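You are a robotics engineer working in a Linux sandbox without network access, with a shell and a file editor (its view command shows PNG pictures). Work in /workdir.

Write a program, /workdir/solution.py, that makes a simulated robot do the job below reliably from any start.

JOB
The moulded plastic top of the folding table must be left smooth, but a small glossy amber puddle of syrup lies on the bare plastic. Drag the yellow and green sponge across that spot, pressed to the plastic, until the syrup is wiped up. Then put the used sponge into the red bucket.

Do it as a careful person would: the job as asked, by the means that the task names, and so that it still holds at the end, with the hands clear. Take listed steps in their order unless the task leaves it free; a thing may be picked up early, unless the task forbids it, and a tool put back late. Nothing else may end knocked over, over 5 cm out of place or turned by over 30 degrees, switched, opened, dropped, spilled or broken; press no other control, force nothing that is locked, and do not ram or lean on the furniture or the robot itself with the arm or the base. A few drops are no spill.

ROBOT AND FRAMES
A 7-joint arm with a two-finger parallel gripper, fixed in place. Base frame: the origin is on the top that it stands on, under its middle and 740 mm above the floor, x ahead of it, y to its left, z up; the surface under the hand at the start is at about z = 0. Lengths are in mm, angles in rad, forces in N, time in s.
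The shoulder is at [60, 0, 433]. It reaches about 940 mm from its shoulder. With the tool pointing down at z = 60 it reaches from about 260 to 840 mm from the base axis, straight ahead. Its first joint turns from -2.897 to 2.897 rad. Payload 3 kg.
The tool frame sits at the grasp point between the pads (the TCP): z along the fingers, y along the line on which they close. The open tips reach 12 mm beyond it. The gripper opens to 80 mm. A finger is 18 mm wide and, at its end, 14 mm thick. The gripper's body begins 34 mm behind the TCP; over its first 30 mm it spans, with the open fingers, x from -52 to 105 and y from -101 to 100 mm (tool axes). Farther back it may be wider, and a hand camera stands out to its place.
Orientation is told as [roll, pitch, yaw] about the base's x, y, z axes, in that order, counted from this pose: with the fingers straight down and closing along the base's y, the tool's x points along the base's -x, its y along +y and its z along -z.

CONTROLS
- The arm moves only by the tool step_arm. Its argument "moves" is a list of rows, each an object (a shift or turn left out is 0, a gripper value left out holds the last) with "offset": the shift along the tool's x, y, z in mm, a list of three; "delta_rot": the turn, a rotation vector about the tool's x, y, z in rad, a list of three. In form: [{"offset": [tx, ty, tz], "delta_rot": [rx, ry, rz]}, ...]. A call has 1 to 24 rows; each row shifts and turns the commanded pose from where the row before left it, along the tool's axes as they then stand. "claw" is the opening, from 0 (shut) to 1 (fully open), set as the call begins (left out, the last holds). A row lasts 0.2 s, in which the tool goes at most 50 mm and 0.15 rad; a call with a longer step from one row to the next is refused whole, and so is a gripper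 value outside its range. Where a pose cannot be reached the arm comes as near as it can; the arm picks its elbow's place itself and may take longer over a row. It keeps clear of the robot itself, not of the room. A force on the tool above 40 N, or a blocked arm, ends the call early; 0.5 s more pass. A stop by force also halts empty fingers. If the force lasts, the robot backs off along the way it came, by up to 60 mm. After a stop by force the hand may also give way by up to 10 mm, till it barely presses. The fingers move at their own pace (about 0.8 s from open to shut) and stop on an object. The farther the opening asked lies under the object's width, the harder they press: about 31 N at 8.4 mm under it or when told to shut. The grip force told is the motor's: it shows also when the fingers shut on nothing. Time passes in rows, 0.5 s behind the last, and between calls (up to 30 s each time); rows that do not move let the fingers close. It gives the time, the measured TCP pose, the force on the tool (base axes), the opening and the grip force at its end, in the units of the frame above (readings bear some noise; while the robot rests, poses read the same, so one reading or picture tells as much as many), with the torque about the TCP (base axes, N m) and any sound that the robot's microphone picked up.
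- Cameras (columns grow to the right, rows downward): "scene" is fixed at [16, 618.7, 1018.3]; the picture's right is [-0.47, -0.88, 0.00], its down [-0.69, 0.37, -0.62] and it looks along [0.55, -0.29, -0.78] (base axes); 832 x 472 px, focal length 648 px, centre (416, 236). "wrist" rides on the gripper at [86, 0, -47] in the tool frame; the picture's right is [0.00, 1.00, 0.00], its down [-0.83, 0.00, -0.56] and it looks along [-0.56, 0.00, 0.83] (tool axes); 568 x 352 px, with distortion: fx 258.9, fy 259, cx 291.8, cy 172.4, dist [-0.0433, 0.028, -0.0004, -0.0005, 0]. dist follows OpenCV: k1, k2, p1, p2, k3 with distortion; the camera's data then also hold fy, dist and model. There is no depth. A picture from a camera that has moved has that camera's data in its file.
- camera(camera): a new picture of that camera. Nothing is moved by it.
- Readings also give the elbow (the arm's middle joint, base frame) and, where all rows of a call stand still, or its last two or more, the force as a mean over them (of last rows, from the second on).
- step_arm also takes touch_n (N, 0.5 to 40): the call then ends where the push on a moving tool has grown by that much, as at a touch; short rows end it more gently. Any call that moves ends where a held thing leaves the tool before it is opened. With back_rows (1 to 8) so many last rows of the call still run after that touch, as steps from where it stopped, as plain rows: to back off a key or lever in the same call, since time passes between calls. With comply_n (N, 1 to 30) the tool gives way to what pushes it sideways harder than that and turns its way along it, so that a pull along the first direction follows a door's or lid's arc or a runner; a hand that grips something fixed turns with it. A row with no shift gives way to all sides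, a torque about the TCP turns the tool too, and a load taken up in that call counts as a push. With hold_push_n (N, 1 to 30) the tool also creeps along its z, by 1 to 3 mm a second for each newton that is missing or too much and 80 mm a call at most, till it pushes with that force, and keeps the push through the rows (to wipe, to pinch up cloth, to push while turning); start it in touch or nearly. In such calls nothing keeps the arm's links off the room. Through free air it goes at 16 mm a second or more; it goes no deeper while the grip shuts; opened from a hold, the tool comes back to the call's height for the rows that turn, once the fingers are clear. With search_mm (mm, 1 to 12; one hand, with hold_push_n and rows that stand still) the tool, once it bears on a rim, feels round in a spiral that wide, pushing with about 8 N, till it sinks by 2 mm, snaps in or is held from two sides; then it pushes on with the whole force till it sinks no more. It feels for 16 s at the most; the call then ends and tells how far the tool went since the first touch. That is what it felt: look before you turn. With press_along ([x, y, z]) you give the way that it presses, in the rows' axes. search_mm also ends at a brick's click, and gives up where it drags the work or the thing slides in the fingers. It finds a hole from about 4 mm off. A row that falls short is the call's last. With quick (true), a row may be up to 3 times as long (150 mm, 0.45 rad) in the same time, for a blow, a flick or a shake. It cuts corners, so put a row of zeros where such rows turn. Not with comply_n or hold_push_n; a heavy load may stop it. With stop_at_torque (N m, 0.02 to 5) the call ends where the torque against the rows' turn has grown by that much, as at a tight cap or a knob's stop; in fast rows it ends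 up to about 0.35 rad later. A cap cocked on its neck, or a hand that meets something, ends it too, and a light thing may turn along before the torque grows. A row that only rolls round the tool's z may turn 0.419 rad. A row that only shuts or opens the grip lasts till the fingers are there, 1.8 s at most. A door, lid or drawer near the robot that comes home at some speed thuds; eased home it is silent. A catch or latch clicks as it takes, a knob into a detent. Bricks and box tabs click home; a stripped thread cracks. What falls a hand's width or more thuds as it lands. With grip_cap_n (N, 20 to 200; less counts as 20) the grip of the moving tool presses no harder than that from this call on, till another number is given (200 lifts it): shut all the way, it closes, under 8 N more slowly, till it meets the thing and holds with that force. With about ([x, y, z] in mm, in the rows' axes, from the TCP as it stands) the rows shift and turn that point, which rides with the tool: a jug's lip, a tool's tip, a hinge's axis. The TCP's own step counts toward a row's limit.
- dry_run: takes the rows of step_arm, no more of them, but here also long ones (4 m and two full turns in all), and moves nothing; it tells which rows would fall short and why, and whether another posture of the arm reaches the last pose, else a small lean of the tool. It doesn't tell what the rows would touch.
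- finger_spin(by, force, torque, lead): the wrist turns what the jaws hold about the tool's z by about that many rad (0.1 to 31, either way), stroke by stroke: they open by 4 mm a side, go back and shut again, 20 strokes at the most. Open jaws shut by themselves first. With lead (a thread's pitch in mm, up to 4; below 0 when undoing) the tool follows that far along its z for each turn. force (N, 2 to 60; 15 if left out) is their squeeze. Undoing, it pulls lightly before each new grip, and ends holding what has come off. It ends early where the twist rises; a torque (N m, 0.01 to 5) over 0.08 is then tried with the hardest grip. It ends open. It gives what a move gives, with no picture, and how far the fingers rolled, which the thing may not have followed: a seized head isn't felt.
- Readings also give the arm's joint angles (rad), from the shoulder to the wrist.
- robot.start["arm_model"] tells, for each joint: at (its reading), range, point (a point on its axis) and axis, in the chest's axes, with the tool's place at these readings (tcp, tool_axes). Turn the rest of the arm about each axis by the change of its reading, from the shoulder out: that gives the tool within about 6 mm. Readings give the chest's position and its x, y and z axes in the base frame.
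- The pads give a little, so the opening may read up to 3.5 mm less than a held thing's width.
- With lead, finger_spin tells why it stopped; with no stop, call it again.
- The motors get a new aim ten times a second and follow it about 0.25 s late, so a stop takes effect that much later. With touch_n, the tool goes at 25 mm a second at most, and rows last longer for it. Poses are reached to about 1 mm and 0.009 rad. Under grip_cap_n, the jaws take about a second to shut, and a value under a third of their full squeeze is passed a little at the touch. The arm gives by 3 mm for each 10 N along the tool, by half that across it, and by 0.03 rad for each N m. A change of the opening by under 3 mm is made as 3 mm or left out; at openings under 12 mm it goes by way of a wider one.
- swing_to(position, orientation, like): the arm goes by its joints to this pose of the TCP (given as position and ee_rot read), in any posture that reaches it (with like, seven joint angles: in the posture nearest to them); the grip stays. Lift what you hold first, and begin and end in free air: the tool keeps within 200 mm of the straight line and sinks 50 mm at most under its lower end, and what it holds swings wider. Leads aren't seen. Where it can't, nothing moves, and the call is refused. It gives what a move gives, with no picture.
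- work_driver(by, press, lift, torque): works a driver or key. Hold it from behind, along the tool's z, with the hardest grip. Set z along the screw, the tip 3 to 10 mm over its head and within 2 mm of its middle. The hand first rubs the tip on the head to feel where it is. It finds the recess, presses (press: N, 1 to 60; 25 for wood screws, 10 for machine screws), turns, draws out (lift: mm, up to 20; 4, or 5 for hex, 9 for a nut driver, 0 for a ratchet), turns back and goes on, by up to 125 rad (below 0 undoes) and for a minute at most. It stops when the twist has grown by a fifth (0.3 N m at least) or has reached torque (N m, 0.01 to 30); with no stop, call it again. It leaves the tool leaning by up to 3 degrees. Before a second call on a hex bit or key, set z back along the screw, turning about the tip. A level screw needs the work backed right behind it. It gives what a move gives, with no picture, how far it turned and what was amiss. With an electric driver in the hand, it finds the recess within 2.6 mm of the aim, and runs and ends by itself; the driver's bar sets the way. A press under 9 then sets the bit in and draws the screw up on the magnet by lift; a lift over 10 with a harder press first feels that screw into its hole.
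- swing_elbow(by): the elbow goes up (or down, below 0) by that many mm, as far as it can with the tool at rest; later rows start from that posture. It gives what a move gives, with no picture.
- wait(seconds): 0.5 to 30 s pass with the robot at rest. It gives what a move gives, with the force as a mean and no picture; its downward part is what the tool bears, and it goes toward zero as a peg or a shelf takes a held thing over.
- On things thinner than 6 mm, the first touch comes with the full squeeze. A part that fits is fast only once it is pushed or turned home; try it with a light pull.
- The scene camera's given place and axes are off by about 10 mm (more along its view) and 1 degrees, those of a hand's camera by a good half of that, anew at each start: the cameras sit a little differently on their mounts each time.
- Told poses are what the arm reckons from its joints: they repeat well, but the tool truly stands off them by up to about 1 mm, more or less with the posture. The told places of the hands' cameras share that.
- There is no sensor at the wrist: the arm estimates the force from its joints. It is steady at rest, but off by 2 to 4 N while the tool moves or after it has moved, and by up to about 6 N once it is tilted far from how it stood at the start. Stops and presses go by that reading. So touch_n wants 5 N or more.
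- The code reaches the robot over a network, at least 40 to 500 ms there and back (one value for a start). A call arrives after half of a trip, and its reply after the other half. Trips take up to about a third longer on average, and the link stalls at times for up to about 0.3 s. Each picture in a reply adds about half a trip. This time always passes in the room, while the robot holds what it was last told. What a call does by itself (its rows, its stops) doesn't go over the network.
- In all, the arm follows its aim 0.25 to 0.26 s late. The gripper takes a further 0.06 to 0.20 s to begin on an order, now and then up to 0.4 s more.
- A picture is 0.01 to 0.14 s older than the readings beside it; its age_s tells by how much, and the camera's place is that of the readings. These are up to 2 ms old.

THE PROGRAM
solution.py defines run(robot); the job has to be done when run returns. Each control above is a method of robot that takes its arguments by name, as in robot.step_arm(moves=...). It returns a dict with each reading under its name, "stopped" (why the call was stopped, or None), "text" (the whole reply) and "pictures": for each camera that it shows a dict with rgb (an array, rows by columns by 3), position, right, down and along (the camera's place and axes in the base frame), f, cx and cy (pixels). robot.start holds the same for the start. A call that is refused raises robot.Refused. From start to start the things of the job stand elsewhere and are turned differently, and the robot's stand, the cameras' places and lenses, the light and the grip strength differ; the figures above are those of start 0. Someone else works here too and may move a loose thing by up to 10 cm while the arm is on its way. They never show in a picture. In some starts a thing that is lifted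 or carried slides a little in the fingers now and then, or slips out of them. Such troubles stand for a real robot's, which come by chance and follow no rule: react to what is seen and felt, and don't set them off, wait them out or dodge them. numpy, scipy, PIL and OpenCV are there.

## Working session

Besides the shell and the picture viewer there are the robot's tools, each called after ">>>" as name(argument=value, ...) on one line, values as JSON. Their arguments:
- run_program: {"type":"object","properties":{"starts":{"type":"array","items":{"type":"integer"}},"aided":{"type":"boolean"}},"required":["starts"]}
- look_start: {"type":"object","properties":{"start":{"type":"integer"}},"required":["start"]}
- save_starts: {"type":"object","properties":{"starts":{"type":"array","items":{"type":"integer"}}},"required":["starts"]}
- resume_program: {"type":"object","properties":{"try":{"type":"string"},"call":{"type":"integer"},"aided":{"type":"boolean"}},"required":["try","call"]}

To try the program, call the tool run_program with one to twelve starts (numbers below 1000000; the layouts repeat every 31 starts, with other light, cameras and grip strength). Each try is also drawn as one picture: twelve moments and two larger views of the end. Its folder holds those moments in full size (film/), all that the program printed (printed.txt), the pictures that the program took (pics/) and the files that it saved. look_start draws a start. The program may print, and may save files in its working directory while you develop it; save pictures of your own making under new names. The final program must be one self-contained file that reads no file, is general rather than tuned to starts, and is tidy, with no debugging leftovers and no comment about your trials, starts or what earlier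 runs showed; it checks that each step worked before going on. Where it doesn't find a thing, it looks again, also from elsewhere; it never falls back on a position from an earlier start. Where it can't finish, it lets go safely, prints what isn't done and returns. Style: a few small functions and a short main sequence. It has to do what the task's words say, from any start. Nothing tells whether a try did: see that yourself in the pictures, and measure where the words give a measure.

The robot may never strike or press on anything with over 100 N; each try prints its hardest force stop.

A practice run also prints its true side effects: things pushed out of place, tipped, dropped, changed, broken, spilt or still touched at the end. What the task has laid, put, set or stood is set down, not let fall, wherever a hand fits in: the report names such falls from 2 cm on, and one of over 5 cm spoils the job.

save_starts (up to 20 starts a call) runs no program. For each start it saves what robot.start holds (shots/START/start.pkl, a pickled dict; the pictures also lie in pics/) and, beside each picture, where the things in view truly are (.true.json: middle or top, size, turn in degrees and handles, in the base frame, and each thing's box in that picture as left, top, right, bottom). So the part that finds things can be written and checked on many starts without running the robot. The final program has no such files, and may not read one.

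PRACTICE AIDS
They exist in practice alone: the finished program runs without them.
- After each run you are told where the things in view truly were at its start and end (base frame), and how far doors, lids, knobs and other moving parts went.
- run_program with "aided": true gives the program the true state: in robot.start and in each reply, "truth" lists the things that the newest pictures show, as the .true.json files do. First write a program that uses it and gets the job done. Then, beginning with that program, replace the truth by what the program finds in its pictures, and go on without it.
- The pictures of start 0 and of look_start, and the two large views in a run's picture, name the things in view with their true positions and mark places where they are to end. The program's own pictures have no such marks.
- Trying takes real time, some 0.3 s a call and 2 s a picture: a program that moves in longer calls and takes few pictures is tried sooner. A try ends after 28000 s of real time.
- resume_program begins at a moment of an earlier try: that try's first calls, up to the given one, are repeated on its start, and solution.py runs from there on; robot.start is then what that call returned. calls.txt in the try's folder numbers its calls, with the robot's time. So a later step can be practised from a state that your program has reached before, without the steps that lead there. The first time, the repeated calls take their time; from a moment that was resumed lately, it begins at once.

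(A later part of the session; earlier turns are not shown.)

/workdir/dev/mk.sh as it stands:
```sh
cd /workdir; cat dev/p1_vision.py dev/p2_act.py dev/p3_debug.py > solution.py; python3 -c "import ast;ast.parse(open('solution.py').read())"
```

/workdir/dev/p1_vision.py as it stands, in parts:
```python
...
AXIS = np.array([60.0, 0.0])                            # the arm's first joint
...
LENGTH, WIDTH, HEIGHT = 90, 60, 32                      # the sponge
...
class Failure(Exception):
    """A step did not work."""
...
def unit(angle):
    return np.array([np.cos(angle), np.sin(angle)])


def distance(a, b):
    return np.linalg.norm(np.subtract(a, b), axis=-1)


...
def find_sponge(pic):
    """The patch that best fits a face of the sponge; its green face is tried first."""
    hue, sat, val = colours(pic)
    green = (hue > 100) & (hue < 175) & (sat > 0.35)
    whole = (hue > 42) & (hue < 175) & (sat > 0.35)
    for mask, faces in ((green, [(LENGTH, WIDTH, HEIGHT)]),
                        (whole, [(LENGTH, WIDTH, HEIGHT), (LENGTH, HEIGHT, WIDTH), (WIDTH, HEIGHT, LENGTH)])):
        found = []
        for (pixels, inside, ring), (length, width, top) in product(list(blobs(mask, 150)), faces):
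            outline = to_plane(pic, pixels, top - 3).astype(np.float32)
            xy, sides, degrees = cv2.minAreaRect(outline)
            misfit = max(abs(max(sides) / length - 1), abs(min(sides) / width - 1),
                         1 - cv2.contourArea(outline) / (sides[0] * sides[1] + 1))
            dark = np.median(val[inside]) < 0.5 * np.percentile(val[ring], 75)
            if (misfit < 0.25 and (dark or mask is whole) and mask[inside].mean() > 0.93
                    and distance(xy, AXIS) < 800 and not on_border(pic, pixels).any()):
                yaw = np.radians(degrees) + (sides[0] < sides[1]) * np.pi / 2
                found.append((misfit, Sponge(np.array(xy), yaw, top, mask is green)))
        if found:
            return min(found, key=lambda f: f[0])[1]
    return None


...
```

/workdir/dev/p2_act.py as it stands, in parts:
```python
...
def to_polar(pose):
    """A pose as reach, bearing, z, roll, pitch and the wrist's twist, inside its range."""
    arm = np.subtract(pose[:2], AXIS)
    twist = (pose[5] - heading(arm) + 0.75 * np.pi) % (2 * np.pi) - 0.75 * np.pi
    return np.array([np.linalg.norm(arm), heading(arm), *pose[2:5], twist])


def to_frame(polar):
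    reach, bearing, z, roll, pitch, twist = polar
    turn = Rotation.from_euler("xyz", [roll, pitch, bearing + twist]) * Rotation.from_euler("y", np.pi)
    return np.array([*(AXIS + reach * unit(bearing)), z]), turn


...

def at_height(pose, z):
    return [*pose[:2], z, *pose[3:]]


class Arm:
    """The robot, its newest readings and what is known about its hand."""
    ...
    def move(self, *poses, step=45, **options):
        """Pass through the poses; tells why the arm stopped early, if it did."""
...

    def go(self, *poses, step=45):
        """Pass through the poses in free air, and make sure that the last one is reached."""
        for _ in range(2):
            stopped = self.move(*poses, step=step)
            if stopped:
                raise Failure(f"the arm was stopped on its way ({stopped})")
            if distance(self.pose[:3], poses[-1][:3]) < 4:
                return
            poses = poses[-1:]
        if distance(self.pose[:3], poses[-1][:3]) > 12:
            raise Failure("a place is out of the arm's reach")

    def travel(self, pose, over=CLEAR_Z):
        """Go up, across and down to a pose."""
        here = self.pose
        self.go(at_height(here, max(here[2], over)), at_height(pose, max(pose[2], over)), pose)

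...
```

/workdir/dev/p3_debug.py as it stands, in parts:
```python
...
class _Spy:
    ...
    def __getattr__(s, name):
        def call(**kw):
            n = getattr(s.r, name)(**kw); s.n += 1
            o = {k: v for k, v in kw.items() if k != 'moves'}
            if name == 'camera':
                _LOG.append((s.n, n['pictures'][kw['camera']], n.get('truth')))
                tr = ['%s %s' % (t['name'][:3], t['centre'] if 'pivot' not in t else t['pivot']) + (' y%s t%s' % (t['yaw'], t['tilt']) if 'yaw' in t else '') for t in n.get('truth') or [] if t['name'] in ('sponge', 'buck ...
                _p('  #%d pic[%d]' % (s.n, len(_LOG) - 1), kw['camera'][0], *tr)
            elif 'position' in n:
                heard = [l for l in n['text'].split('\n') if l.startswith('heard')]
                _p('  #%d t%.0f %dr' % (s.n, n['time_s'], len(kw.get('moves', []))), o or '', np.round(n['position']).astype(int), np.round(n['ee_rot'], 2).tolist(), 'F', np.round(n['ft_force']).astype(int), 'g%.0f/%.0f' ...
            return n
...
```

View /workdir/runs/009_start6/film.png

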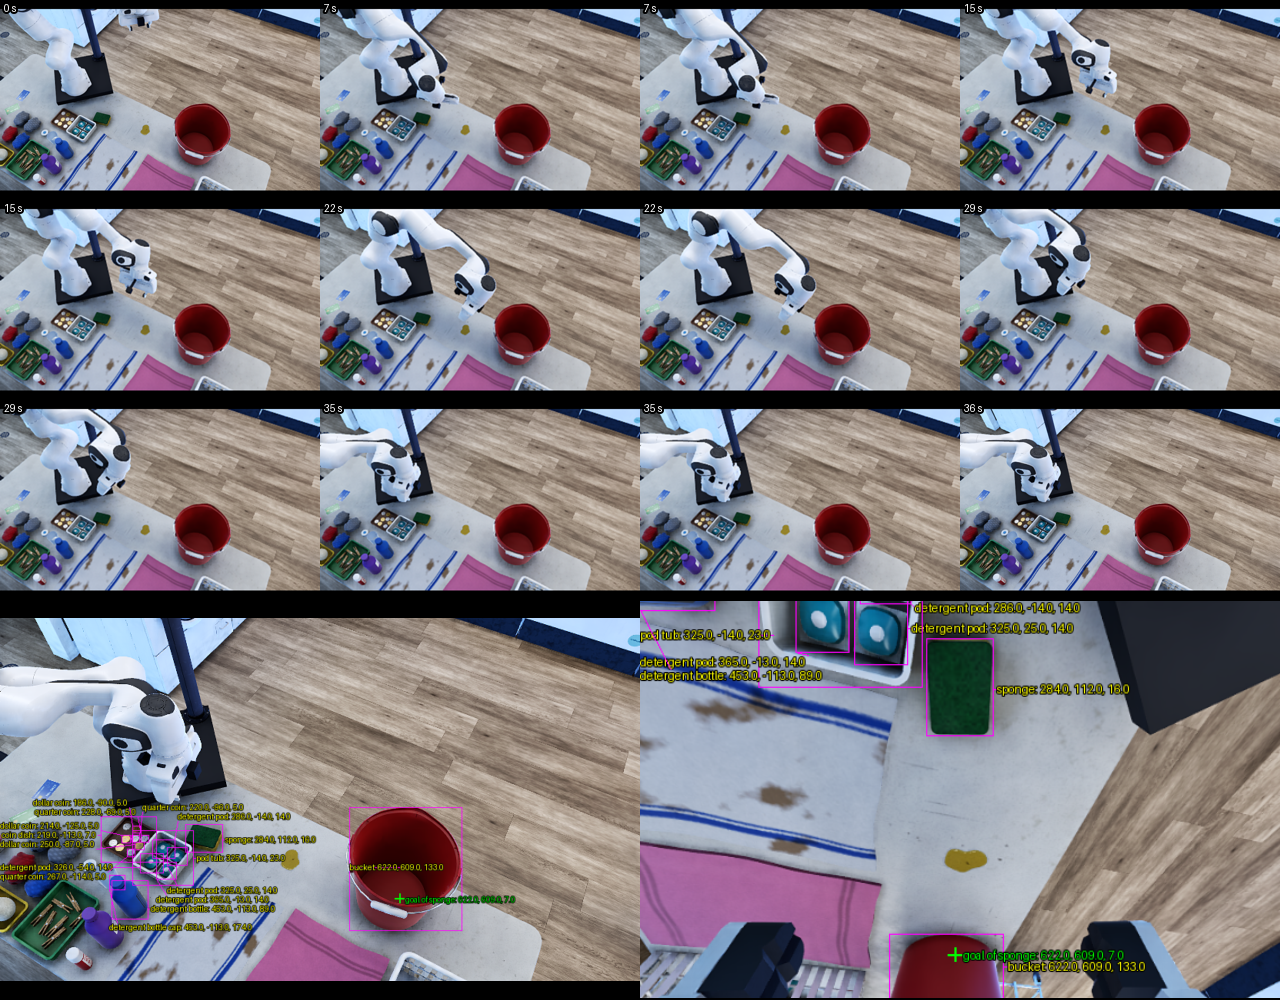

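```bash
cd /workdir; python3 - <<'E'
import numpy as np
from scipy.spatial.transform import Rotation as R
S=np.array([60,0,0.]);E=np.array([-4.0,-2.5,320.3]);W=np.array([387.4,1.1,287.6]);ax=np.array([-0.0086,0.9999,0.006])
for q in (3.03687,3.0,2.95,2.9):
    print(q,np.linalg.norm(E+R.from_rotvec(ax*(q-2.3185)).apply(W-E)-S))
E
python3 - <<'E'
s=open('/workdir/dev/p2_act.py').read()
def rep(a,b,new):
    global s
    i=s.index(a); j=s.index(b,i)
    s=s[:i]+new+s[j:]
rep('def to_frame','def at_height','''def reachable(polar):
    """The pose, moved outward if the arm cannot fold tightly enough for it."""
    reach, _, z, _, pitch, twist = polar
    lean = pitch * np.cos(twist)
    out, up = np.array([unit(lean), unit(lean + np.pi / 2)]) @ WRIST
    least = np.sqrt(max(FOLDED ** 2 - (z + up - SHOULDER_Z) ** 2, 0)) - out
    return np.array([max(reach, least), *polar[1:]])


def to_frame(polar):
    reach, bearing, z, roll, pitch, twist = polar
    turn = Rotation.from_euler("xyz", [roll, pitch, bearing + twist]) * Rotation.from_euler("y", np.pi)
    return np.array([*(AXIS + reach * unit(bearing)), z]), turn


def path_rows(poses, step):
    """Rows for step_arm that pass through the poses, going round the arm's axis."""
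    rows, here = [], to_polar(poses[0])
    for pose in poses[1:]:
        path = np.array([here, *map(reachable, np.linspace(here, to_polar(pose), 60)[1:])])
        reach, bearing, z, roll, pitch, twist = np.diff(path, axis=0, prepend=path[:1]).T
        length = np.linalg.norm([reach, bearing * path[:, 0], z], axis=0)
        count = np.cumsum(np.maximum(length / step, (abs(bearing + twist) + abs(roll) + abs(pitch)) / 0.13))
        frames = [to_frame([np.interp(n, count, values) for values in path.T])
                  for n in np.linspace(0, count[-1], int(count[-1]) + 2)]
        rows += [{"offset": turn.inv().apply(next_place - place).tolist(),
                  "delta_rot": (turn.inv() * next_turn).as_rotvec().tolist()}
                 for (place, turn), (next_place, next_turn) in zip(frames, frames[1:])]
        here = path[-1]
    return rows


''')
rep('    def go(','    def travel','''    def go(self, *poses, step=45):
        """Pass through the poses in free air, and make sure that the last one is reached."""
        goal = to_frame(reachable(to_polar(poses[-1])))[0]
        for _ in range(2):
            stopped = self.move(*poses, step=step)
            if stopped:
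                raise Failure(f"the arm was stopped on its way ({stopped})")
            if distance(self.pose[:3], goal) < 4:
                return
            poses = poses[-1:]
        if distance(self.pose[:3], goal) > 12:
            raise Failure("a place is out of the arm's reach")

''')
open('/workdir/dev/p2_act.py','w').write(s)
s=open('/workdir/dev/p1_vision.py').read()
s=s.replace('''STAND = ''','''SHOULDER_Z, FOLDED = 433, 215                           # the wrist stays this far from the shoulder
WRIST = np.array([-88, 207])                            # outward and up from the upright TCP
STAND = ''',1)
s=s.replace('''            if (misfit < 0.25 and (dark or mask is whole) and mask[inside].mean() > 0.93
''','''            coloured = dark if mask is green else top == HEIGHT or green[inside].mean() > 0.1
            if (misfit < 0.25 and coloured and mask[inside].mean() > 0.93
''')
open('/workdir/dev/p1_vision.py','w').write(s)
s=open('/workdir/dev/p3_debug.py').read()
s=s.replace("'q', np.array(n['joint angles'])[[2, 4, 6]],","'q', np.array(n['joint angles'])[[2, 3, 4, 6]], 'e%d' % n['elbow'][2], 'SHORT' * ('short' in n['text']),")
open('/workdir/dev/p3_debug.py','w').write(s)
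E
sh dev/mk.sh; cd /workdir; python3 - <<'E'
exec(open('dev/p1_vision.py').read()); exec(open('dev/p2_act.py').read())
np.set_printoptions(suppress=True,precision=1)
for z in (27,49,82,130,226,310): print(z,reachable([100,0,z,0,0,0])[0],reachable([100,0,z,0,0.35,0])[0])
r=path_rows([[400,0,310,0,0.35,0],[270,0,310,0,0,1],[270,0,82,0,0,1]],45)
print(len(r),max(np.linalg.norm(x['offset']) for x in r),max(np.linalg.norm(x['delta_rot']) for x in r))
print(path_rows([[400,0,310,0,0.35,0],[400,0,310,0,0.35,0]],45))
E
```

```text
3.03687 212.59555067919112
3.0 224.63757088930703
2.95 240.95202811879986
2.9 257.217518450574
27 169.3879597975032 127.13263300029361
49 210.04917041913887 155.9924712190704
82 247.6527481755325 185.622871009466
130 280.3772335802758 211.8908072418251
226 303.0 225.96130168764992
310 285.9115964262832 201.15085225363475
17 40.62027697690692 0.09631283483218443
[{'offset': [0.0, 0.0, 0.0], 'delta_rot': [0.0, 0.0, 0.0]}]
```

```bash
cd /workdir; sed -i 's/SHOULDER_Z, FOLDED = 433, 215 /SHOULDER_Z, FOLDED = 433, 218 /' dev/p1_vision.py; sh dev/mk.sh
```

```text
(no output)
```

>>> run_program(starts=[1,3,6,8,13,27], aided=true)

```text
start 1: the program ran to its end; ended at 180 s after 88 calls; force stops 0; side effects: none; picture: runs/010_start1/film.png
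truly, at the start (base frame, mm): sponge middle [98.0, -254.0, 16.0]; bucket middle [40.0, -892.0, 133.0], turned -172.0 degrees
truly, at the end (base frame, mm): sponge middle [31.0, -865.0, 20.0]; bucket middle [38.0, -884.0, 133.0], turned -174.0 degrees; bucket handle middle [24.0, -752.0, 238.0], turned to 93.0 degrees (shut 93.0, open -93.0)
truly, parts that move: bucket handle turns from 93 (shut) to -93 (open) degrees: 93 at the start, 93 to 93 on the way, 93 at the end

start 3: the program ran to its end; ended at 233 s after 118 calls; force stops 0; side effects: none; picture: runs/010_start3/film.png
truly, at the start (base frame, mm): sponge middle [175.0, 260.0, 16.0]; bucket middle [659.0, 709.0, 133.0], turned 43.0 degrees; detergent bottle cap middle [382.0, -113.0, 174.0], turned -135.0 degrees
truly, at the end (base frame, mm): sponge middle [647.0, 690.0, 20.0]; bucket middle [654.0, 704.0, 133.0], turned 59.0 degrees; bucket handle middle [769.0, 636.0, 238.0], turned to 93.0 degrees (shut 93.0, open -93.0)
truly, parts that move: bucket handle turns from 93 (shut) to -93 (open) degrees: 93 at the start, 93 to 93 on the way, 93 at the end

start 6: the program ran to its end; ended at 181 s after 86 calls; force stops 0; side effects: none; picture: runs/010_start6/film.png
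truly, at the start (base frame, mm): sponge middle [284.0, 112.0, 16.0]; bucket middle [622.0, 609.0, 133.0], turned 54.0 degrees
truly, at the end (base frame, mm): sponge middle [604.0, 595.0, 20.0]; bucket middle [608.0, 612.0, 133.0], turned 61.0 degrees; bucket handle middle [724.0, 547.0, 238.0], turned to 93.0 degrees (shut 93.0, open -93.0)
truly, parts that move: bucket handle turns from 93 (shut) to -93 (open) degrees: 93 at the start, 93 to 93 on the way, 93 at the end

start 8: the program ran to its end; ended at 72 s after 37 calls; force stops 0; side effects: sponge is still touched; sponge was laid on the spill, not wiped over it; picture: runs/010_start8/film.png
truly, at the start (base frame, mm): sponge middle [181.0, -192.0, 16.0]; bucket middle [677.0, -675.0, 133.0], turned 51.0 degrees
truly, at the end (base frame, mm): sponge middle [191.0, -232.0, 54.0]; bucket middle [677.0, -675.0, 133.0], turned 51.0 degrees; dish towel middle [35.0, -609.0, 1.0], its own corners [[298.0, -568.0, 1.0], [88.0, -354.0, 1.0], [-217.0, -647.0, 1.0], [-7.0, -861.0, 1.0]], 100% lying open
truly, parts that move: bucket handle turns from 93 (shut) to -93 (open) degrees: 93 at the start, 93 to 93 on the way, 93 at the end
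^^^^^^^^^^^^^^^^^^^^^^^^^^^^^^^^^^^^^^^^^^^^
  File "solution.py", line 609, in g
    try: r = f(*a, **k)
             ~^^^^^^^^^
  File "solution.py", line 499, in clean_table
    raise Failure("the sponge does not lie on its soft side")
<run_path>.Failure: the sponge does not lie on its soft side

start 13: the program ran to its end; ended at 68 s after 37 calls; force stops 0; side effects: sponge is still touched; sponge was laid on the spill, not wiped over it; picture: runs/010_start13/film.png
truly, at the start (base frame, mm): sponge middle [215.0, 177.0, 16.0]; bucket middle [651.0, 648.0, 133.0], turned -51.0 degrees
truly, at the end (base frame, mm): sponge middle [297.0, 147.0, 36.0]; bucket middle [651.0, 648.0, 133.0], turned -51.0 degrees; pod tub middle [255.0, -85.0, 23.0], turned -135.0 degrees; dish towel middle [538.0, -36.0, 1.0], its own corners [[498.0, 227.0, 1.0], [284.0, 17.0, 1.0], [576.0, -288.0, 1.0], [791.0, -78.0, 1.0]], 100% lying open; detergent bottle middle [382.0, -184.0, 89.0], turned -135.0 degrees
truly, parts that move: bucket handle turns from 93 (shut) to -93 (open) degrees: 93 at the start, 93 to 93 on the way, 93 at the end
~~^^^^^^^^^^^^^^^^^^^^^^^^^^^^^^^^^^^^^^^^^^^^^^^^^^
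  File "solution.py", line 316, in go
    raise Failure(f"the arm was stopped on its way ({stopped})")
<run_path>.Failure: the arm was stopped on its way (stopped in row 3: the held thing left the tool; the commanded pose is now the measured one)

start 27: the program ran to its end; ended at 77 s after 41 calls; force stops 0; side effects: sponge was laid on the spill, not wiped over it; picture: runs/010_start27/film.png
truly, at the start (base frame, mm): sponge middle [272.0, -21.0, 16.0]; bucket middle [945.0, 26.0, 133.0], turned -179.0 degrees
truly, at the end (base frame, mm): sponge middle [272.0, -21.0, 16.0]; bucket middle [945.0, 26.0, 133.0], turned -179.0 degrees; detergent pod middle [197.0, -162.0, 14.0], turned 179.0 degrees; pod tub middle [170.0, -190.0, 23.0], turned -180.0 degrees; detergent pod middle [142.0, -162.0, 14.0], turned -178.0 degrees; detergent pod middle [199.0, -217.0, 14.0], turned -178.0 degrees; detergent pod middle [142.0, -218.0, 14.0], turned 177.0 degrees; quarter coin middle [63.0, -160.0, 5.0], turned -129.0 degrees; dollar coin middle [65.0, -188.0, 5.0], turned -72.0 degrees; quarter coin middle [37.0, -174.0, 5.0], turned -16.0 degrees; dollar coin middle [18.0, -145.0, 5.0], turned 15.0 degrees; quarter coin middle [58.0, -219.0, 5.0], turned -125.0 degrees; coin dish middle [25.0, -185.0, 7.0], turned -180.0 degrees; dollar coin middle [13.0, -189.0, 5.0], turned 150.0 degrees; dish towel middle [405.0, -355.0, 1.0], its own corners [[563.0, -141.0, 1.0], [263.0, -138.0, 1.0], [254.0, -561.0, 1.0], [554.0, -564.0, 1.0]], 100% lying open; quarter coin middle [-14.0, -153.0, 5.0], turned 97.0 degrees
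truly, parts that move: bucket handle turns from 93 (shut) to -93 (open) degrees: 93 at the start, 93 to 93 on the way, 93 at the end
est).green_up:
           ~~~~~~~~~~~^^^^^^^^^^^^^^^^^^^^^^^^^
  File "solution.py", line 609, in g
    try: r = f(*a, **k)
             ~^^^^^^^^^
  File "solution.py", line 457, in take_sponge
    raise Failure("the sponge could not be gripped")
<run_path>.Failure: the sponge could not be gripped
```

```bash
cd /workdir; f(){ grep -v '^  File\|^    \|^Traceback' runs/010_start$1/debug.txt | sed -n '/> clean_table/,$p' | sed 's/ buc .*//' | head -n $2 | cut -c1-175; }; for s in 8 13; do echo "--- $s"; f $s 40; done; echo --- 27; f 27 24
```

```text
--- 8
> clean_table
> take_sponge
  #18 t28 7r  [ 204 -243  310] [0.0, 0.34, -1.04] F [ 2 -1  2] g80/0 q [-0.8  2.8 -0.4  0.3] e733  
  #19 pic[10] w spo [181.0, -192.0, 16.0]
= find_sponge (array([ 180. , -191.8]), 3.12, 32, True)
> pull_clear
  #20 t30 3r {'claw': 0.0} [ 204 -243  310] [0.0, 0.34, -1.04] F [ 2 -1  2] g0/31 q [-0.8  2.8 -0.4  0.3] e733  
  #21 t36 24r  [ 213 -255  310] [0.0, 0.04, 1.57] F [ 1 -1  0] g0/31 q [-1.1  2.9 -1.  -1.9] e620  
  #22 t42 10r  [ 184 -206   62] [0.0, -0.0, 1.9] F [ 0 -3  0] g0/30 q [ 0.2  2.7 -2.3 -1. ] e656  
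  #23 t44 8r {'touch_n': 6} [ 184 -207   42] [0.0, -0.01, 1.9] F [ 0 -1  4] g0/30 q [ 0.2  2.6 -2.3 -1. ] e637  stopped in row 8: touch
  #24 t47 13r  [ 210 -292   41] [0.0, 0.0, 1.9] F [ 1 -2  0] g0/30 q [-0.1  2.5 -1.9 -1.3] e630  
  #25 t48 3r  [ 209 -291   92] [0.0, 0.0, 1.9] F [1 0 0] g0/30 q [-0.   2.7 -1.3 -2. ] e683  
  #26 t50 3r {'claw': 1.0} [ 210 -291   92] [0.0, 0.0, 1.9] F [1 0 0] g80/0 q [-0.   2.7 -1.3 -2. ] e682  
= pull_clear [ 209.5 -292.6]
  #27 t56 24r  [ 224 -322  311] [0.0, 0.26, -0.3] F [ 0 -1  0] g80/0 q [ 1.3  2.6  0.7 -1.3] e644  
  #28 t59 9r  [ 230 -333  310] [0.0, 0.35, -1.1] F [ 0 -1  1] g80/0 q [ 1.4  2.5  0.8 -0.7] e631  
  #29 pic[11] w spo [191.0, -232.0, 33.0]
= find_sponge (array([ 190.4, -232.1]), 0.32, 60, False)
  #30 t61 5r  [ 212 -272  310] [0.0, 0.36, -1.06] F [-1 -2 -1] g80/0 q [ 1.3  2.6  0.8 -0.7] e620  
  #31 pic[12] w spo [191.0, -232.0, 33.0]
= find_sponge (array([ 190.1, -231.7]), 0.3, 60, False)
  #32 t66 21r  [ 193 -238  110] [0.0, 0.0, 0.31] F [ 1 -2  1] g80/0 q [ 2.3  2.8  1.7 -2.6] e670  
  #33 pic[13] w spo [191.0, -232.0, 33.0]
= find_sponge (array([ 188.9, -233.8]), 0.31, 60, False)
  #34 t67 2r  [ 189 -233   80] [0.0, 0.0, 0.31] F [ 0 -2  0] g80/0 q [ 2.3  2.8  1.9 -2.7] e626  
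  #35 t69 8r {'touch_n': 6} [ 190 -232   56] [0.0, 0.0, 0.31] F [ 1 -1  0] g80/0 q [ 2.3  2.8  2.  -2.6] e560  
  #36 t71 3r {'claw': 0.24} [ 190 -232   56] [0.0, 0.0, 0.31] F [ 1 -1  0] g21/6 q [ 2.3  2.8  2.  -2.6] e560  
  #37 t72 3r  [ 190 -233   77] [0.0, 0.0, 0.31] F [ 2 -2 -1] g21/6 q [ 2.2  2.8  1.9 -2.5] e568  
= take_sponge (array([ 190.1, -231.7]), 0.3, 60, False)
! clean_table the sponge does not lie on its soft side
<run_path>.Failure: the sponge does not lie on its soft side

--- 13
> clean_table
> take_sponge
  #20 t30 6r  [244 239 310] [0.0, 0.35, 0.91] F [-1  0  0] g80/0 q [ 0.3  2.7  0.1 -0.1] e756  
  #21 pic[11] w spo [215.0, 177.0, 16.0]
= find_sponge (array([214.6, 175.5]), 2.81, 32, True)
> pull_clear
  #22 t33 3r {'claw': 0.0} [244 239 310] [0.0, 0.35, 0.92] F [-1  0 -1] g0/19 q [ 0.3  2.7  0.1 -0.1] e756  
  #23 t38 24r  [272 213 180] [0.0, -0.0, 3.1] F [0 1 0] g0/19 q [-0.4  3.  -0.1 -2.2] e751  
  #24 t40 4r  [229 169  63] [0.01, 0.0, 3.1] F [ 1  0 -2] g0/18 q [ 0.3  3.   0.3 -2.6] e648  
  #25 t42 8r {'touch_n': 6} [229 169  43] [0.01, 0.0, 3.1] F [0 1 2] g0/19 q [ 0.2  2.9  0.3 -2.6] e624  stopped in row 7: touch
  #26 t45 13r  [313 140  43] [0.0, -0.0, 3.1] F [-1  1  2] g0/19 q [ 0.1  2.9  0.2 -2.7] e639  
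  #27 t46 3r  [313 140  91] [0.0, 0.0, 3.1] F [ 0  2 -1] g0/18 q [ 0.1  2.9  0.2 -2.7] e691  
  #28 t48 3r {'claw': 1.0} [313 140  91] [0.0, -0.0, 3.1] F [ 0  2 -1] g80/0 q [ 0.1  2.9  0.2 -2.7] e690  
= pull_clear [313.5 140.3]
  #29 t54 24r  [346 158 311] [-0.0, 0.29, 0.96] F [-1  0  0] g80/0 q [ 0.5  2.7  0.  -0.5] e754  
  #30 t56 6r  [352 162 311] [-0.0, 0.35, 0.51] F [ 0  0 -1] g80/0 q [ 0.5  2.6  0.1 -0.1] e756  
  #31 pic[12] w spo [298.0, 149.0, 16.0]
= find_sponge (array([297.4, 147.2]), 2.81, 32, True)
  #32 t62 18r  [298 148  82] [0.01, 0.0, -0.34] F [0 1 0] g80/0 q [-0.7  2.8 -1.2  1.9] e653  
  #33 pic[13] w spo [298.0, 149.0, 16.0]
= find_sponge (array([298.4, 148.5]), 2.81, 32, True)
  #34 t63 2r  [297 148  52] [-0.01, 0.0, -0.33] F [ 0 -1  1] g80/0 q [-0.6  2.8 -1.   1.8] e622  
  #35 t65 8r {'touch_n': 6} [298 148  27] [-0.01, 0.0, -0.33] F [0 0 1] g80/0 q [-0.5  2.8 -0.7  1.6] e603  
  #36 t66 3r {'claw': 0.45} [298 148  28] [-0.01, -0.0, -0.33] F [ 0 -1  3] g38/7 q [-0.5  2.8 -0.7  1.6] e605  stopped in row 3: the held thing left the tool
  #37 t68 3r  [297 147  50] [-0.0, -0.0, -0.33] F [ 0  1 -2] g38/7 q [-0.5  2.8 -0.8  1.6] e632  stopped in row 3: the held thing left the tool
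! take_sponge the arm was stopped on its way (stopped in row 3: the held thing left the tool; the commanded pose is now the measured one)
! clean_table the arm was stopped on its way (stopped in row 3: the held thing left the tool; the commanded pose is now the measured one)
<run_path>.Failure: the arm was stopped on its way (stopped in row 3: the held thing left the tool; the commanded pose is now the measured one)

--- 27
> clean_table
> take_sponge
  #18 t28 6r  [334 -47 310] [0.0, 0.35, -0.18] F [ 0 -1  0] g80/0 q [-0.3  2.8 -0.1  0.1] e751  
  #19 pic[10] w spo [272.0, -21.0, 16.0]
= find_sponge (array([270.5, -21.3]), 0.14, 32, True)
  #20 t32 14r  [311 -25  82] [-0.0, 0.0, 0.14] F [-1 -1  0] g80/0 q [ 0.4  3.   0.6 -0.7] e672  
  #21 pic[11] w spo [272.0, -21.0, 16.0]
= find_sponge None
  #22 t36 13r  [333 -29 310] [0.0, 0.35, -0.1] F [ 2 -1 -1] g80/0 q [-0.4  2.8 -0.2  0.1] e749  
  #23 pic[12] w spo [272.0, -21.0, 16.0]
= find_sponge (array([270.4, -21.5]), 0.13, 32, True)
  #24 t40 13r  [310 -25  82] [0.0, 0.0, 0.13] F [ 0 -1  0] g80/0 q [ 0.6  3.   0.8 -0.9] e663  
  #25 pic[13] w spo [272.0, -21.0, 16.0]
= find_sponge None
  #26 t44 13r  [333 -27 310] [0.0, 0.35, -0.1] F [ 0 -1  0] g80/0 q [-0.4  2.8 -0.2  0.2] e747  
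  #27 pic[14] w spo [272.0, -21.0, 16.0]
= find_sponge (array([270.4, -21.6]), 0.14, 32, True)
  #28 t49 13r  [311 -27  82] [-0.0, 0.0, 0.14] F [0 0 1] g80/0 q [-0.1  2.7  2.2 -2.1] e674  
  #29 pic[15] w spo [272.0, -21.0, 16.0]
= find_sponge None
  #30 t54 13r  [333 -28 310] [0.0, 0.34, -0.11] F [ 1 -2 -1] g80/0 q [-0.6  2.8 -0.3  0.3] e738  
  #31 pic[16] w spo [272.0, -21.0, 16.0]
= find_sponge (array([270.2, -21.4]), 0.14, 32, True)
  #32 t58 13r  [310 -26  82] [0.01, 0.0, 0.14] F [ 1 -2  0] g80/0 q [-0.2  2.7  2.1 -2. ] e676  
```

View /workdir/runs/010_start8/film.png

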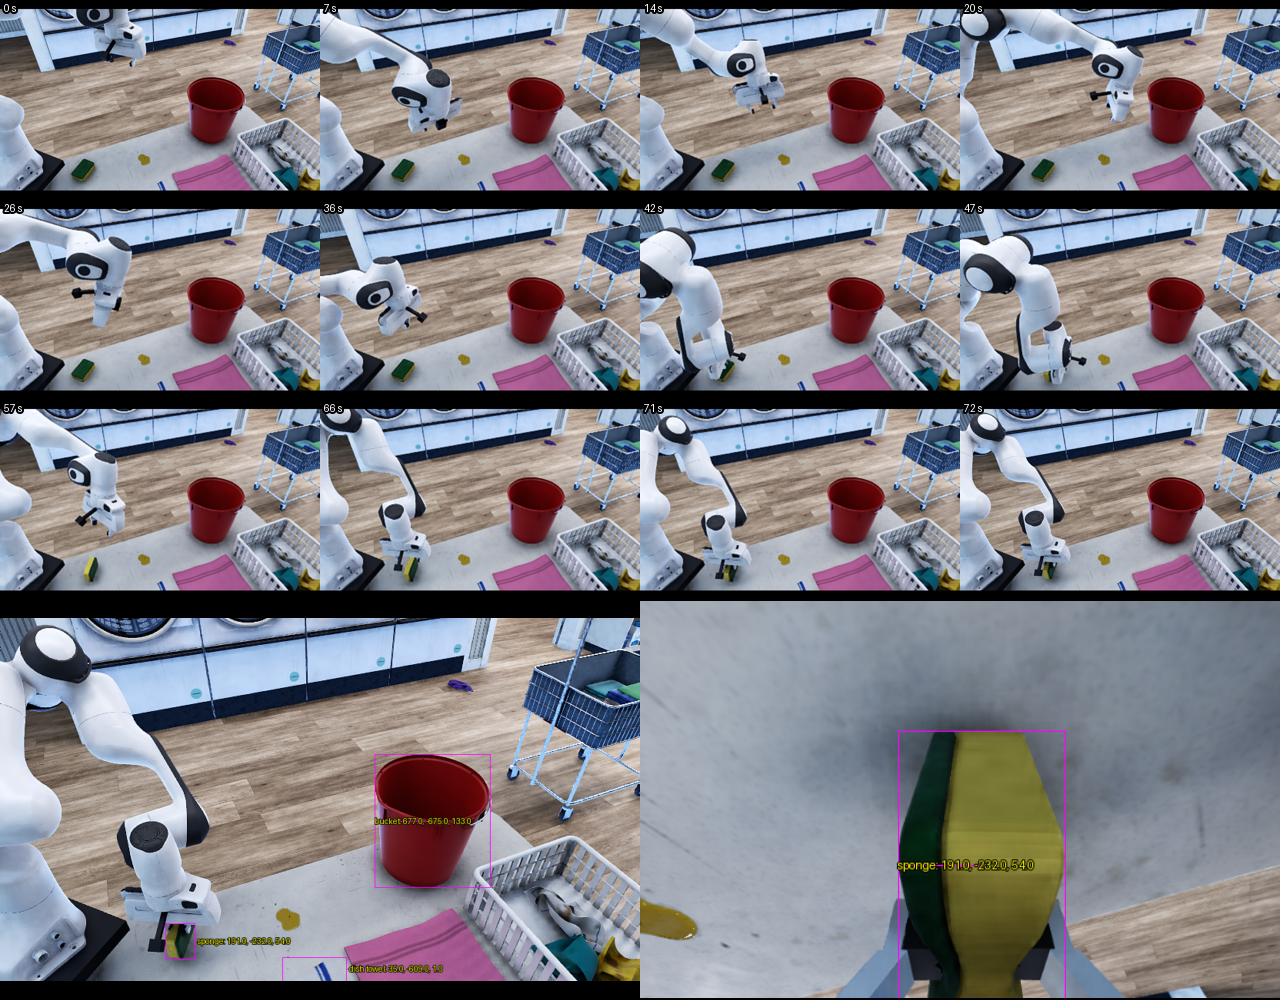

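```bash
cd /workdir; f(){ grep -v '^  File\|^    \|^Traceback' runs/010_start$1/debug.txt | sed -n '/> clean_table/,$p' | sed 's/ buc \[[^]]*245.0\]//; s/^  //' | grep -v "hold_push" | cut -c1-135; }; f 3; cat dev/p1_vision.py dev/p2_act.py > solution.py; cat >> solution.py <<'E'

def run(robot):
    arm = Arm(robot)
    print(robot.start['text'])
    for k in range(3):
        r = robot.step_arm(moves=[{"offset":[0,0,-1]}]*8)
        print(r['stopped'], r['position'], r['finger_gap'], r['time_s'])
    print(r['text'])
E
```

```text
> clean_table
> take_sponge
#31 t43 6r  [255 268 310] [0.0, 0.35, 0.94] F [0 1 1] g80/0 q [ 0.4  2.7  0.1 -0.1] e757  
#32 pic[18] w spo [175.0, 260.0, 16.0] buc [659.0, 709.0, 133.0] y43.0 t0
= find_sponge (array([174.9, 259. ]), 2.26, 32, True)
#33 t44 5r  [193 300 310] [0.0, 0.35, 1.16] F [ 0 -1  1] g80/0 q [ 0.5  2.7  0.1 -0.1] e756  
#34 pic[19] w spo [175.0, 260.0, 16.0] buc [659.0, 709.0, 133.0] y43.0 t0
= find_sponge (array([174.3, 259.3]), 2.26, 32, True)
> pull_clear
#35 t47 3r {'claw': 0.0} [193 300 310] [0.0, 0.35, 1.16] F [ 0 -1  1] g0/27 q [ 0.5  2.7  0.1 -0.1] e756  
#36 t52 24r  [193 267 309] [0.0, 0.04, -2.52] F [1 1 1] g0/27 q [-0.1  3.  -0.2 -2.5] e735  
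#37 t55 10r  [190 255  62] [0.01, 0.0, -2.18] F [2 0 1] g0/28 q [ 0.2  2.9  0.3 -3.2] e657  
#38 t57 8r {'touch_n': 6} [190 255  43] [0.01, 0.0, -2.18] F [0 1 4] g0/27 q [ 0.1  2.9  0.2 -3.2] e637  stopped in row 8: touch
#39 t61 13r  [275 231  43] [0.0, 0.0, -2.18] F [-2  2  4] g0/27 q [ 0.   2.8  0.  -3.3] e641  
#40 t62 3r  [276 231  91] [-0.0, -0.0, -2.18] F [0 1 1] g0/27 q [ 0.   2.9  0.  -3.3] e690  
#41 t64 3r {'claw': 1.0} [276 231  91] [-0.0, -0.0, -2.18] F [0 1 1] g80/0 q [ 0.   2.9  0.  -3.3] e690  
= pull_clear [275.5 231.5]
#42 t69 24r  [296 254 310] [-0.0, 0.24, 1.87] F [1 0 1] g80/0 q [ 0.7  2.8  0.1 -1.1] e746  
#43 t72 11r  [306 265 310] [-0.0, 0.35, 0.82] F [1 0 1] g80/0 q [ 0.8  2.6  0.2 -0.1] e754  
#44 pic[20] w spo [259.0, 236.0, 16.0] buc [659.0, 709.0, 133.0] y43.0 t0
= find_sponge (array([258.6, 235.4]), 2.27, 32, True)
#45 t78 22r  [259 236  83] [-0.0, 0.0, 2.27] F [1 0 0] g80/0 q [-0.3  2.8 -0.9 -0.6] e676  
#46 pic[21] w spo [259.0, 236.0, 16.0] buc [659.0, 709.0, 133.0] y43.0 t0
= find_sponge (array([259.3, 234.6]), 2.27, 32, True)
#47 t79 2r  [259 236  52] [-0.0, 0.0, 2.27] F [1 0 2] g80/0 q [-0.4  2.7 -0.9 -0.6] e639  
#48 t81 8r {'touch_n': 6} [259 235  27] [-0.0, 0.0, 2.26] F [1 0 1] g80/0 q [-0.4  2.7 -0.8 -0.6] e610  
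#49 t83 3r {'claw': 0.45} [259 236  28] [-0.0, 0.0, 2.26] F [0 0 4] g37/8 q [-0.4  2.7 -0.8 -0.6] e612  
#50 t84 3r  [259 235  49] [-0.0, 0.0, 2.26] F [2 1 0] g37/6 q [-0.4  2.7 -0.9 -0.6] e635  
= take_sponge (array([258.6, 235.4]), 2.27, 32, True)
> wipe
#51 t88 16r  [367 207  49] [0.0, 0.0, 0.87] F [ 1  2 -1] g37/6 q [-0.1  2.6 -0.4  0. ] e646  
#52 t90 5r  [407 310  48] [-0.0, -0.0, 0.86] F [1 2 0] g37/7 q [ 0.   2.4 -0.3  0.1] e629  
#53 t92 10r {'touch_n': 6} [407 309  30] [-0.0, -0.0, 0.86] F [1 1 2] g37/8 q [ 0.   2.3 -0.3  0.1] e613  stopped in row 7: touch
#55 t96 3r  [346 360  46] [0.0, 0.0, 0.86] F [1 0 1] g37/8 q [ 0.   2.4 -0.3  0.2] e629  
#56 t98 4r  [298 402  49] [0.0, 0.0, 0.86] F [0 1 0] g37/6 q [ 0.   2.4 -0.2  0.4] e629  
#57 t100 10r {'touch_n': 6} [299 404  28] [0.0, 0.0, 0.86] F [0 1 3] g37/8 q [ 0.   2.3 -0.2  0.4] e612  stopped in row 8: touch
#59 t104 3r  [360 349  46] [0.0, 0.0, 0.86] F [1 0 0] g37/7 q [ 0.   2.4 -0.3  0.2] e629  
#60 t105 4r  [407 308  49] [-0.0, -0.0, 0.86] F [0 2 1] g37/7 q [ 0.   2.4 -0.3  0.1] e630  
#61 t108 10r {'touch_n': 6} [408 309  27] [-0.0, -0.0, 0.86] F [0 1 3] g37/7 q [ 0.   2.3 -0.3  0.1] e611  stopped in row 9: touch
#70 t132 3r  [298 399  45] [0.0, 0.01, 0.86] F [0 0 0] g37/7 q [ 0.   2.4 -0.2  0.3] e627  
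#71 t133 2r  [300 400  49] [-0.0, 0.01, 0.86] F [ 1  0 -1] g37/7 q [ 0.   2.4 -0.2  0.3] e629  
> lay_sponge
#72 t136 8r  [367 207  50] [-0.0, 0.01, 0.86] F [0 2 0] g37/7 q [-0.1  2.6 -0.4  0. ] e647  
#73 t138 8r {'touch_n': 6} [368 207  28] [-0.0, 0.01, 0.86] F [1 0 3] g37/8 q [-0.1  2.6 -0.3  0. ] e626  stopped in row 8: touch
#74 t140 3r {'claw': 1.0} [367 207  28] [-0.0, 0.01, 0.86] F [1 1 0] g80/0 q [-0.1  2.6 -0.3  0. ] e626  
#75 t143 14r  [382 387 310] [-0.0, 0.35, 0.87] F [0 0 1] g80/0 q [ 0.5  2.1 -0.1  0.1] e722  
#76 pic[22] w spo [368.0, 207.0, 16.0] buc [659.0, 709.0, 133.0] y43.0 t0
= residue 0
> slide_bucket
#77 t146 10r  [541 570 439] [0.0, 0.0, 0.87] F [0 0 0] g80/0 q [ 0.4  1.  -0.3  0.1] e618  
#78 pic[23] w spo [368.0, 207.0, 16.0] buc [659.0, 709.0, 133.0] y43.0 t0
= find_bucket [654.3 704.2]
#79 t150 16r  [566 603 291] [-0.12, 0.0, 2.43] F [1 0 1] g80/0 q [ 0.6  1.1 -0.5 -1.3] e561  
#80 t153 9r {'touch_n': 6} [566 602 260] [-0.12, 0.0, 2.43] F [1 2 0] g80/0 q [ 0.6  1.2 -0.6 -1.3] e550  
#81 t154 3r {'claw': 0.0} [566 602 260] [-0.12, 0.0, 2.43] F [1 2 0] g0/27 q [ 0.6  1.2 -0.6 -1.3] e550  
#82 t156 3r {'claw': 1.0} [566 602 260] [-0.12, 0.0, 2.43] F [1 2 0] g80/0 q [ 0.6  1.2 -0.6 -1.3] e550  
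#83 t160 17r  [540 569 440] [0.0, 0.0, 0.87] F [1 2 0] g80/0 q [ 0.4  1.  -0.3  0.1] e619  
#84 pic[24] w spo [368.0, 207.0, 16.0] buc [600.0, 653.0, 133.0] y54.0 t0
= find_bucket [596.7 650.2]
#85 t162 4r  [534 575 440] [0.0, 0.0, 0.88] F [1 0 1] g80/0 q [ 0.4  1.  -0.3  0.1] e618  
#86 pic[25] w spo [368.0, 207.0, 16.0] buc [600.0, 653.0, 133.0] y54.0 t0
= find_bucket [596.4 650.3]
#87 t166 16r  [509 548 289] [-0.12, 0.0, 2.44] F [1 1 1] g80/0 q [ 0.6  1.6 -0.5 -1.3] e635  
#88 t169 9r {'touch_n': 6} [510 548 261] [-0.12, 0.0, 2.44] F [1 2 0] g80/0 q [ 0.6  1.6 -0.5 -1.2] e624  
#89 t171 3r {'claw': 0.0} [510 548 261] [-0.13, -0.0, 2.44] F [0 2 1] g8/35 q [ 0.6  1.6 -0.5 -1.2] e624  
#90 t175 14r  [392 399 261] [-0.12, 0.0, 2.43] F [0 2 0] g8/35 q [ 0.8  2.4 -0.4 -1.3] e729  
#91 t177 3r {'claw': 1.0} [392 399 261] [-0.11, 0.01, 2.44] F [1 0 0] g80/0 q [ 0.8  2.4 -0.4 -1.3] e729  
#92 t181 17r  [464 481 440] [0.0, -0.0, 0.87] F [0 1 0] g80/0 q [ 0.7  1.7 -0.2  0.1] e717  
#93 pic[26] w spo [368.0, 207.0, 16.0] buc [469.0, 509.0, 133.0] y60.0 t0
= find_bucket [468.7 507.6]
= slide_bucket [468.7 507.6]
> put_in_bucket
> take_sponge
#94 t184 10r  [404 231 311] [0.0, 0.35, 0.6] F [-1  2  0] g80/0 q [ 0.6  2.4  0.  -0. ] e751  
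#95 pic[27] w spo [368.0, 207.0, 16.0] buc [469.0, 509.0, 133.0] y60.0 t0
= find_sponge (array([367. , 206.3]), 0.85, 32, True)
#96 t187 13r  [351 188  82] [0.0, 0.0, 0.85] F [-1  1  1] g80/0 q [-0.1  2.7 -0.7  0.3] e675  
#97 pic[28] w spo [368.0, 207.0, 16.0] buc [469.0, 509.0, 133.0] y60.0 t0
= find_sponge (array([365.8, 205.3]), 0.85, 32, True)
#98 t188 2r  [350 188  52] [0.0, 0.0, 0.85] F [2 1 1] g80/0 q [-0.2  2.7 -0.7  0.3] e649  
#99 t191 8r {'touch_n': 6} [350 187  27] [0.0, 0.0, 0.85] F [1 0 1] g80/0 q [-0.2  2.6 -0.7  0.3] e621  
#100 t192 3r {'claw': 0.45} [350 187  27] [0.0, 0.0, 0.85] F [1 0 4] g38/7 q [-0.2  2.6 -0.7  0.3] e623  
#101 t194 3r  [350 187  48] [0.0, 0.0, 0.85] F [0 1 0] g37/6 q [-0.2  2.7 -0.7  0.3] e644  
= take_sponge (array([367. , 206.3]), 0.85, 32, True)
> lower_into
#102 t198 17r  [452 486 343] [-0.0, 0.42, 0.9] F [0 0 1] g37/6 q [ 0.6  1.4 -0.3  0.2] e637  
#103 pic[29] w spo [464.0, 502.0, 319.0] buc [469.0, 509.0, 133.0] y60.0 t0
= find_bucket [466.9 505.6]
#104 t201 10r  [451 485 123] [0.01, 0.42, 0.9] F [2 0 0] g37/6 q [ 0.5  1.4 -0.4  0.2] e547  
#105 t205 18r {'touch_n': 8} [453 483  56] [0.0, 0.42, 0.89] F [1 0 0] g37/6 q [ 0.5  1.4 -0.5  0.2] e503  
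#106 t207 3r {'claw': 1.0} [453 483  56] [0.0, 0.42, 0.89] F [1 0 0] g80/0 q [ 0.5  1.4 -0.5  0.2] e503  
#107 t210 11r  [452 485 343] [-0.0, 0.42, 0.89] F [0 1 0] g80/0 q [ 0.6  1.4 -0.3  0.2] e638  
#108 t212 6r  [497 542 400] [0.0, 0.36, 0.89] F [1 0 0] g80/0 q [ 0.5  0.7 -0.4  0.1] e560  
#109 pic[30] w spo [462.0, 495.0, 20.0] buc [469.0, 509.0, 133.0] y60.0 t0
= sponge_in_bucket True
> slide_bucket
#110 t214 6r  [453 488 439] [0.0, -0.0, 0.9] F [1 1 0] g80/0 q [ 0.7  1.7 -0.2  0.1] e718  
#111 pic[31] w spo [462.0, 495.0, 20.0] buc [469.0, 509.0, 133.0] y60.0 t0
= find_bucket [469.  507.1]
#112 t218 16r  [381 405 290] [-0.11, 0.0, 2.43] F [1 1 0] g80/0 q [ 0.9  2.4 -0.2 -1.4] e739  
#113 t221 9r {'touch_n': 6} [381 405 260] [-0.11, 0.0, 2.43] F [0 2 1] g80/0 q [ 0.8  2.4 -0.3 -1.3] e729  
#114 t222 3r {'claw': 0.0} [381 405 261] [-0.12, 0.0, 2.43] F [0 2 2] g8/34 q [ 0.8  2.4 -0.3 -1.3] e729  
#115 t227 20r  [567 602 260] [-0.13, 0.0, 2.43] F [0 0 0] g8/35 q [ 0.6  1.2 -0.5 -1.3] e551  
#116 t229 3r {'claw': 1.0} [567 601 260] [-0.12, 0.0, 2.43] F [1 1 1] g80/0 q [ 0.6  1.2 -0.5 -1.3] e552  
#117 t233 17r  [541 569 440] [0.0, -0.0, 0.87] F [ 1  2 -1] g80/0 q [ 0.4  1.  -0.2  0.1] e621  
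#118 pic[32] w spo [647.0, 690.0, 20.0] buc [654.0, 704.0, 133.0] y59.0 t0
= find_bucket [655.  701.9]
= slide_bucket [655.  701.9]
```

>>> resume_program(try="010_start13", call=37)

```text
start 13: the program ran to its end; ended at 74 s after 3 calls; force stops 0; side effects: sponge is still touched; sponge was laid on the spill, not wiped over it; picture: runs/011_start13/film.png
truly, at the start (base frame, mm): sponge middle [215.0, 177.0, 16.0]; bucket middle [651.0, 648.0, 133.0], turned -51.0 degrees
truly, at the end (base frame, mm): sponge middle [297.0, 147.0, 59.0]; bucket middle [651.0, 648.0, 133.0], turned -51.0 degrees; pod tub middle [255.0, -85.0, 23.0], turned -135.0 degrees; dish towel middle [538.0, -36.0, 1.0], its own corners [[498.0, 227.0, 1.0], [284.0, 17.0, 1.0], [576.0, -288.0, 1.0], [791.0, -78.0, 1.0]], 100% lying open; detergent bottle middle [382.0, -184.0, 89.0], turned -135.0 degrees
truly, parts that move: bucket handle turns from 93 (shut) to -93 (open) degrees: 93 at the start, 93 to 93 on the way, 93 at the end
time_s: 67.7
position: [297.2, 147.3, 49.9]
ee_rot: [-0.005, -0.002, -0.328]
ft_force: [0.3, 1.0, -2.0]
torque: [-0.1, 0.01, -0.12]
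finger_gap: 38.5
gripper_force: 6.6
joint angles: [0.911, 0.681, -0.468, 2.824, -0.766, -0.414, 1.588]
elbow: [246.2, 180.0, 631.9]
joints allow a turn about the tool's z of: [2.269, -5.585]
chest position: [-0.1, 0.2, 433.0]
chest axes: [[1.0, 0.0, 0.0], [0.0, 1.0, 0.0], [0.0, 0.0, 1.0]]
stopped in row 3: the held thing left the tool; the commanded pose is now the measured one
None [297.3, 147.3, 57.9] 37.1 69.9
None [297.2, 147.3, 65.7] 37.1 72.1
None [297.5, 147.6, 73.6] 37.1 74.3
time_s: 74.3
position: [297.5, 147.6, 73.6]
ee_rot: [-0.005, -0.002, -0.328]
ft_force: [-0.5, 1.2, -0.8]
torque: [0.03, 0.08, -0.15]
finger_gap: 37.1
gripper_force: 6.8
joint angles: [0.883, 0.559, -0.473, 2.869, -0.81, -0.332, 1.583]
elbow: [235.1, 154.0, 661.9]
joints allow a turn about the tool's z of: [2.443, -5.76]
chest position: [-0.1, 0.2, 433.0]
chest axes: [[1.0, 0.0, 0.0], [0.0, 1.0, 0.0], [0.0, 0.0, 1.0]]
```

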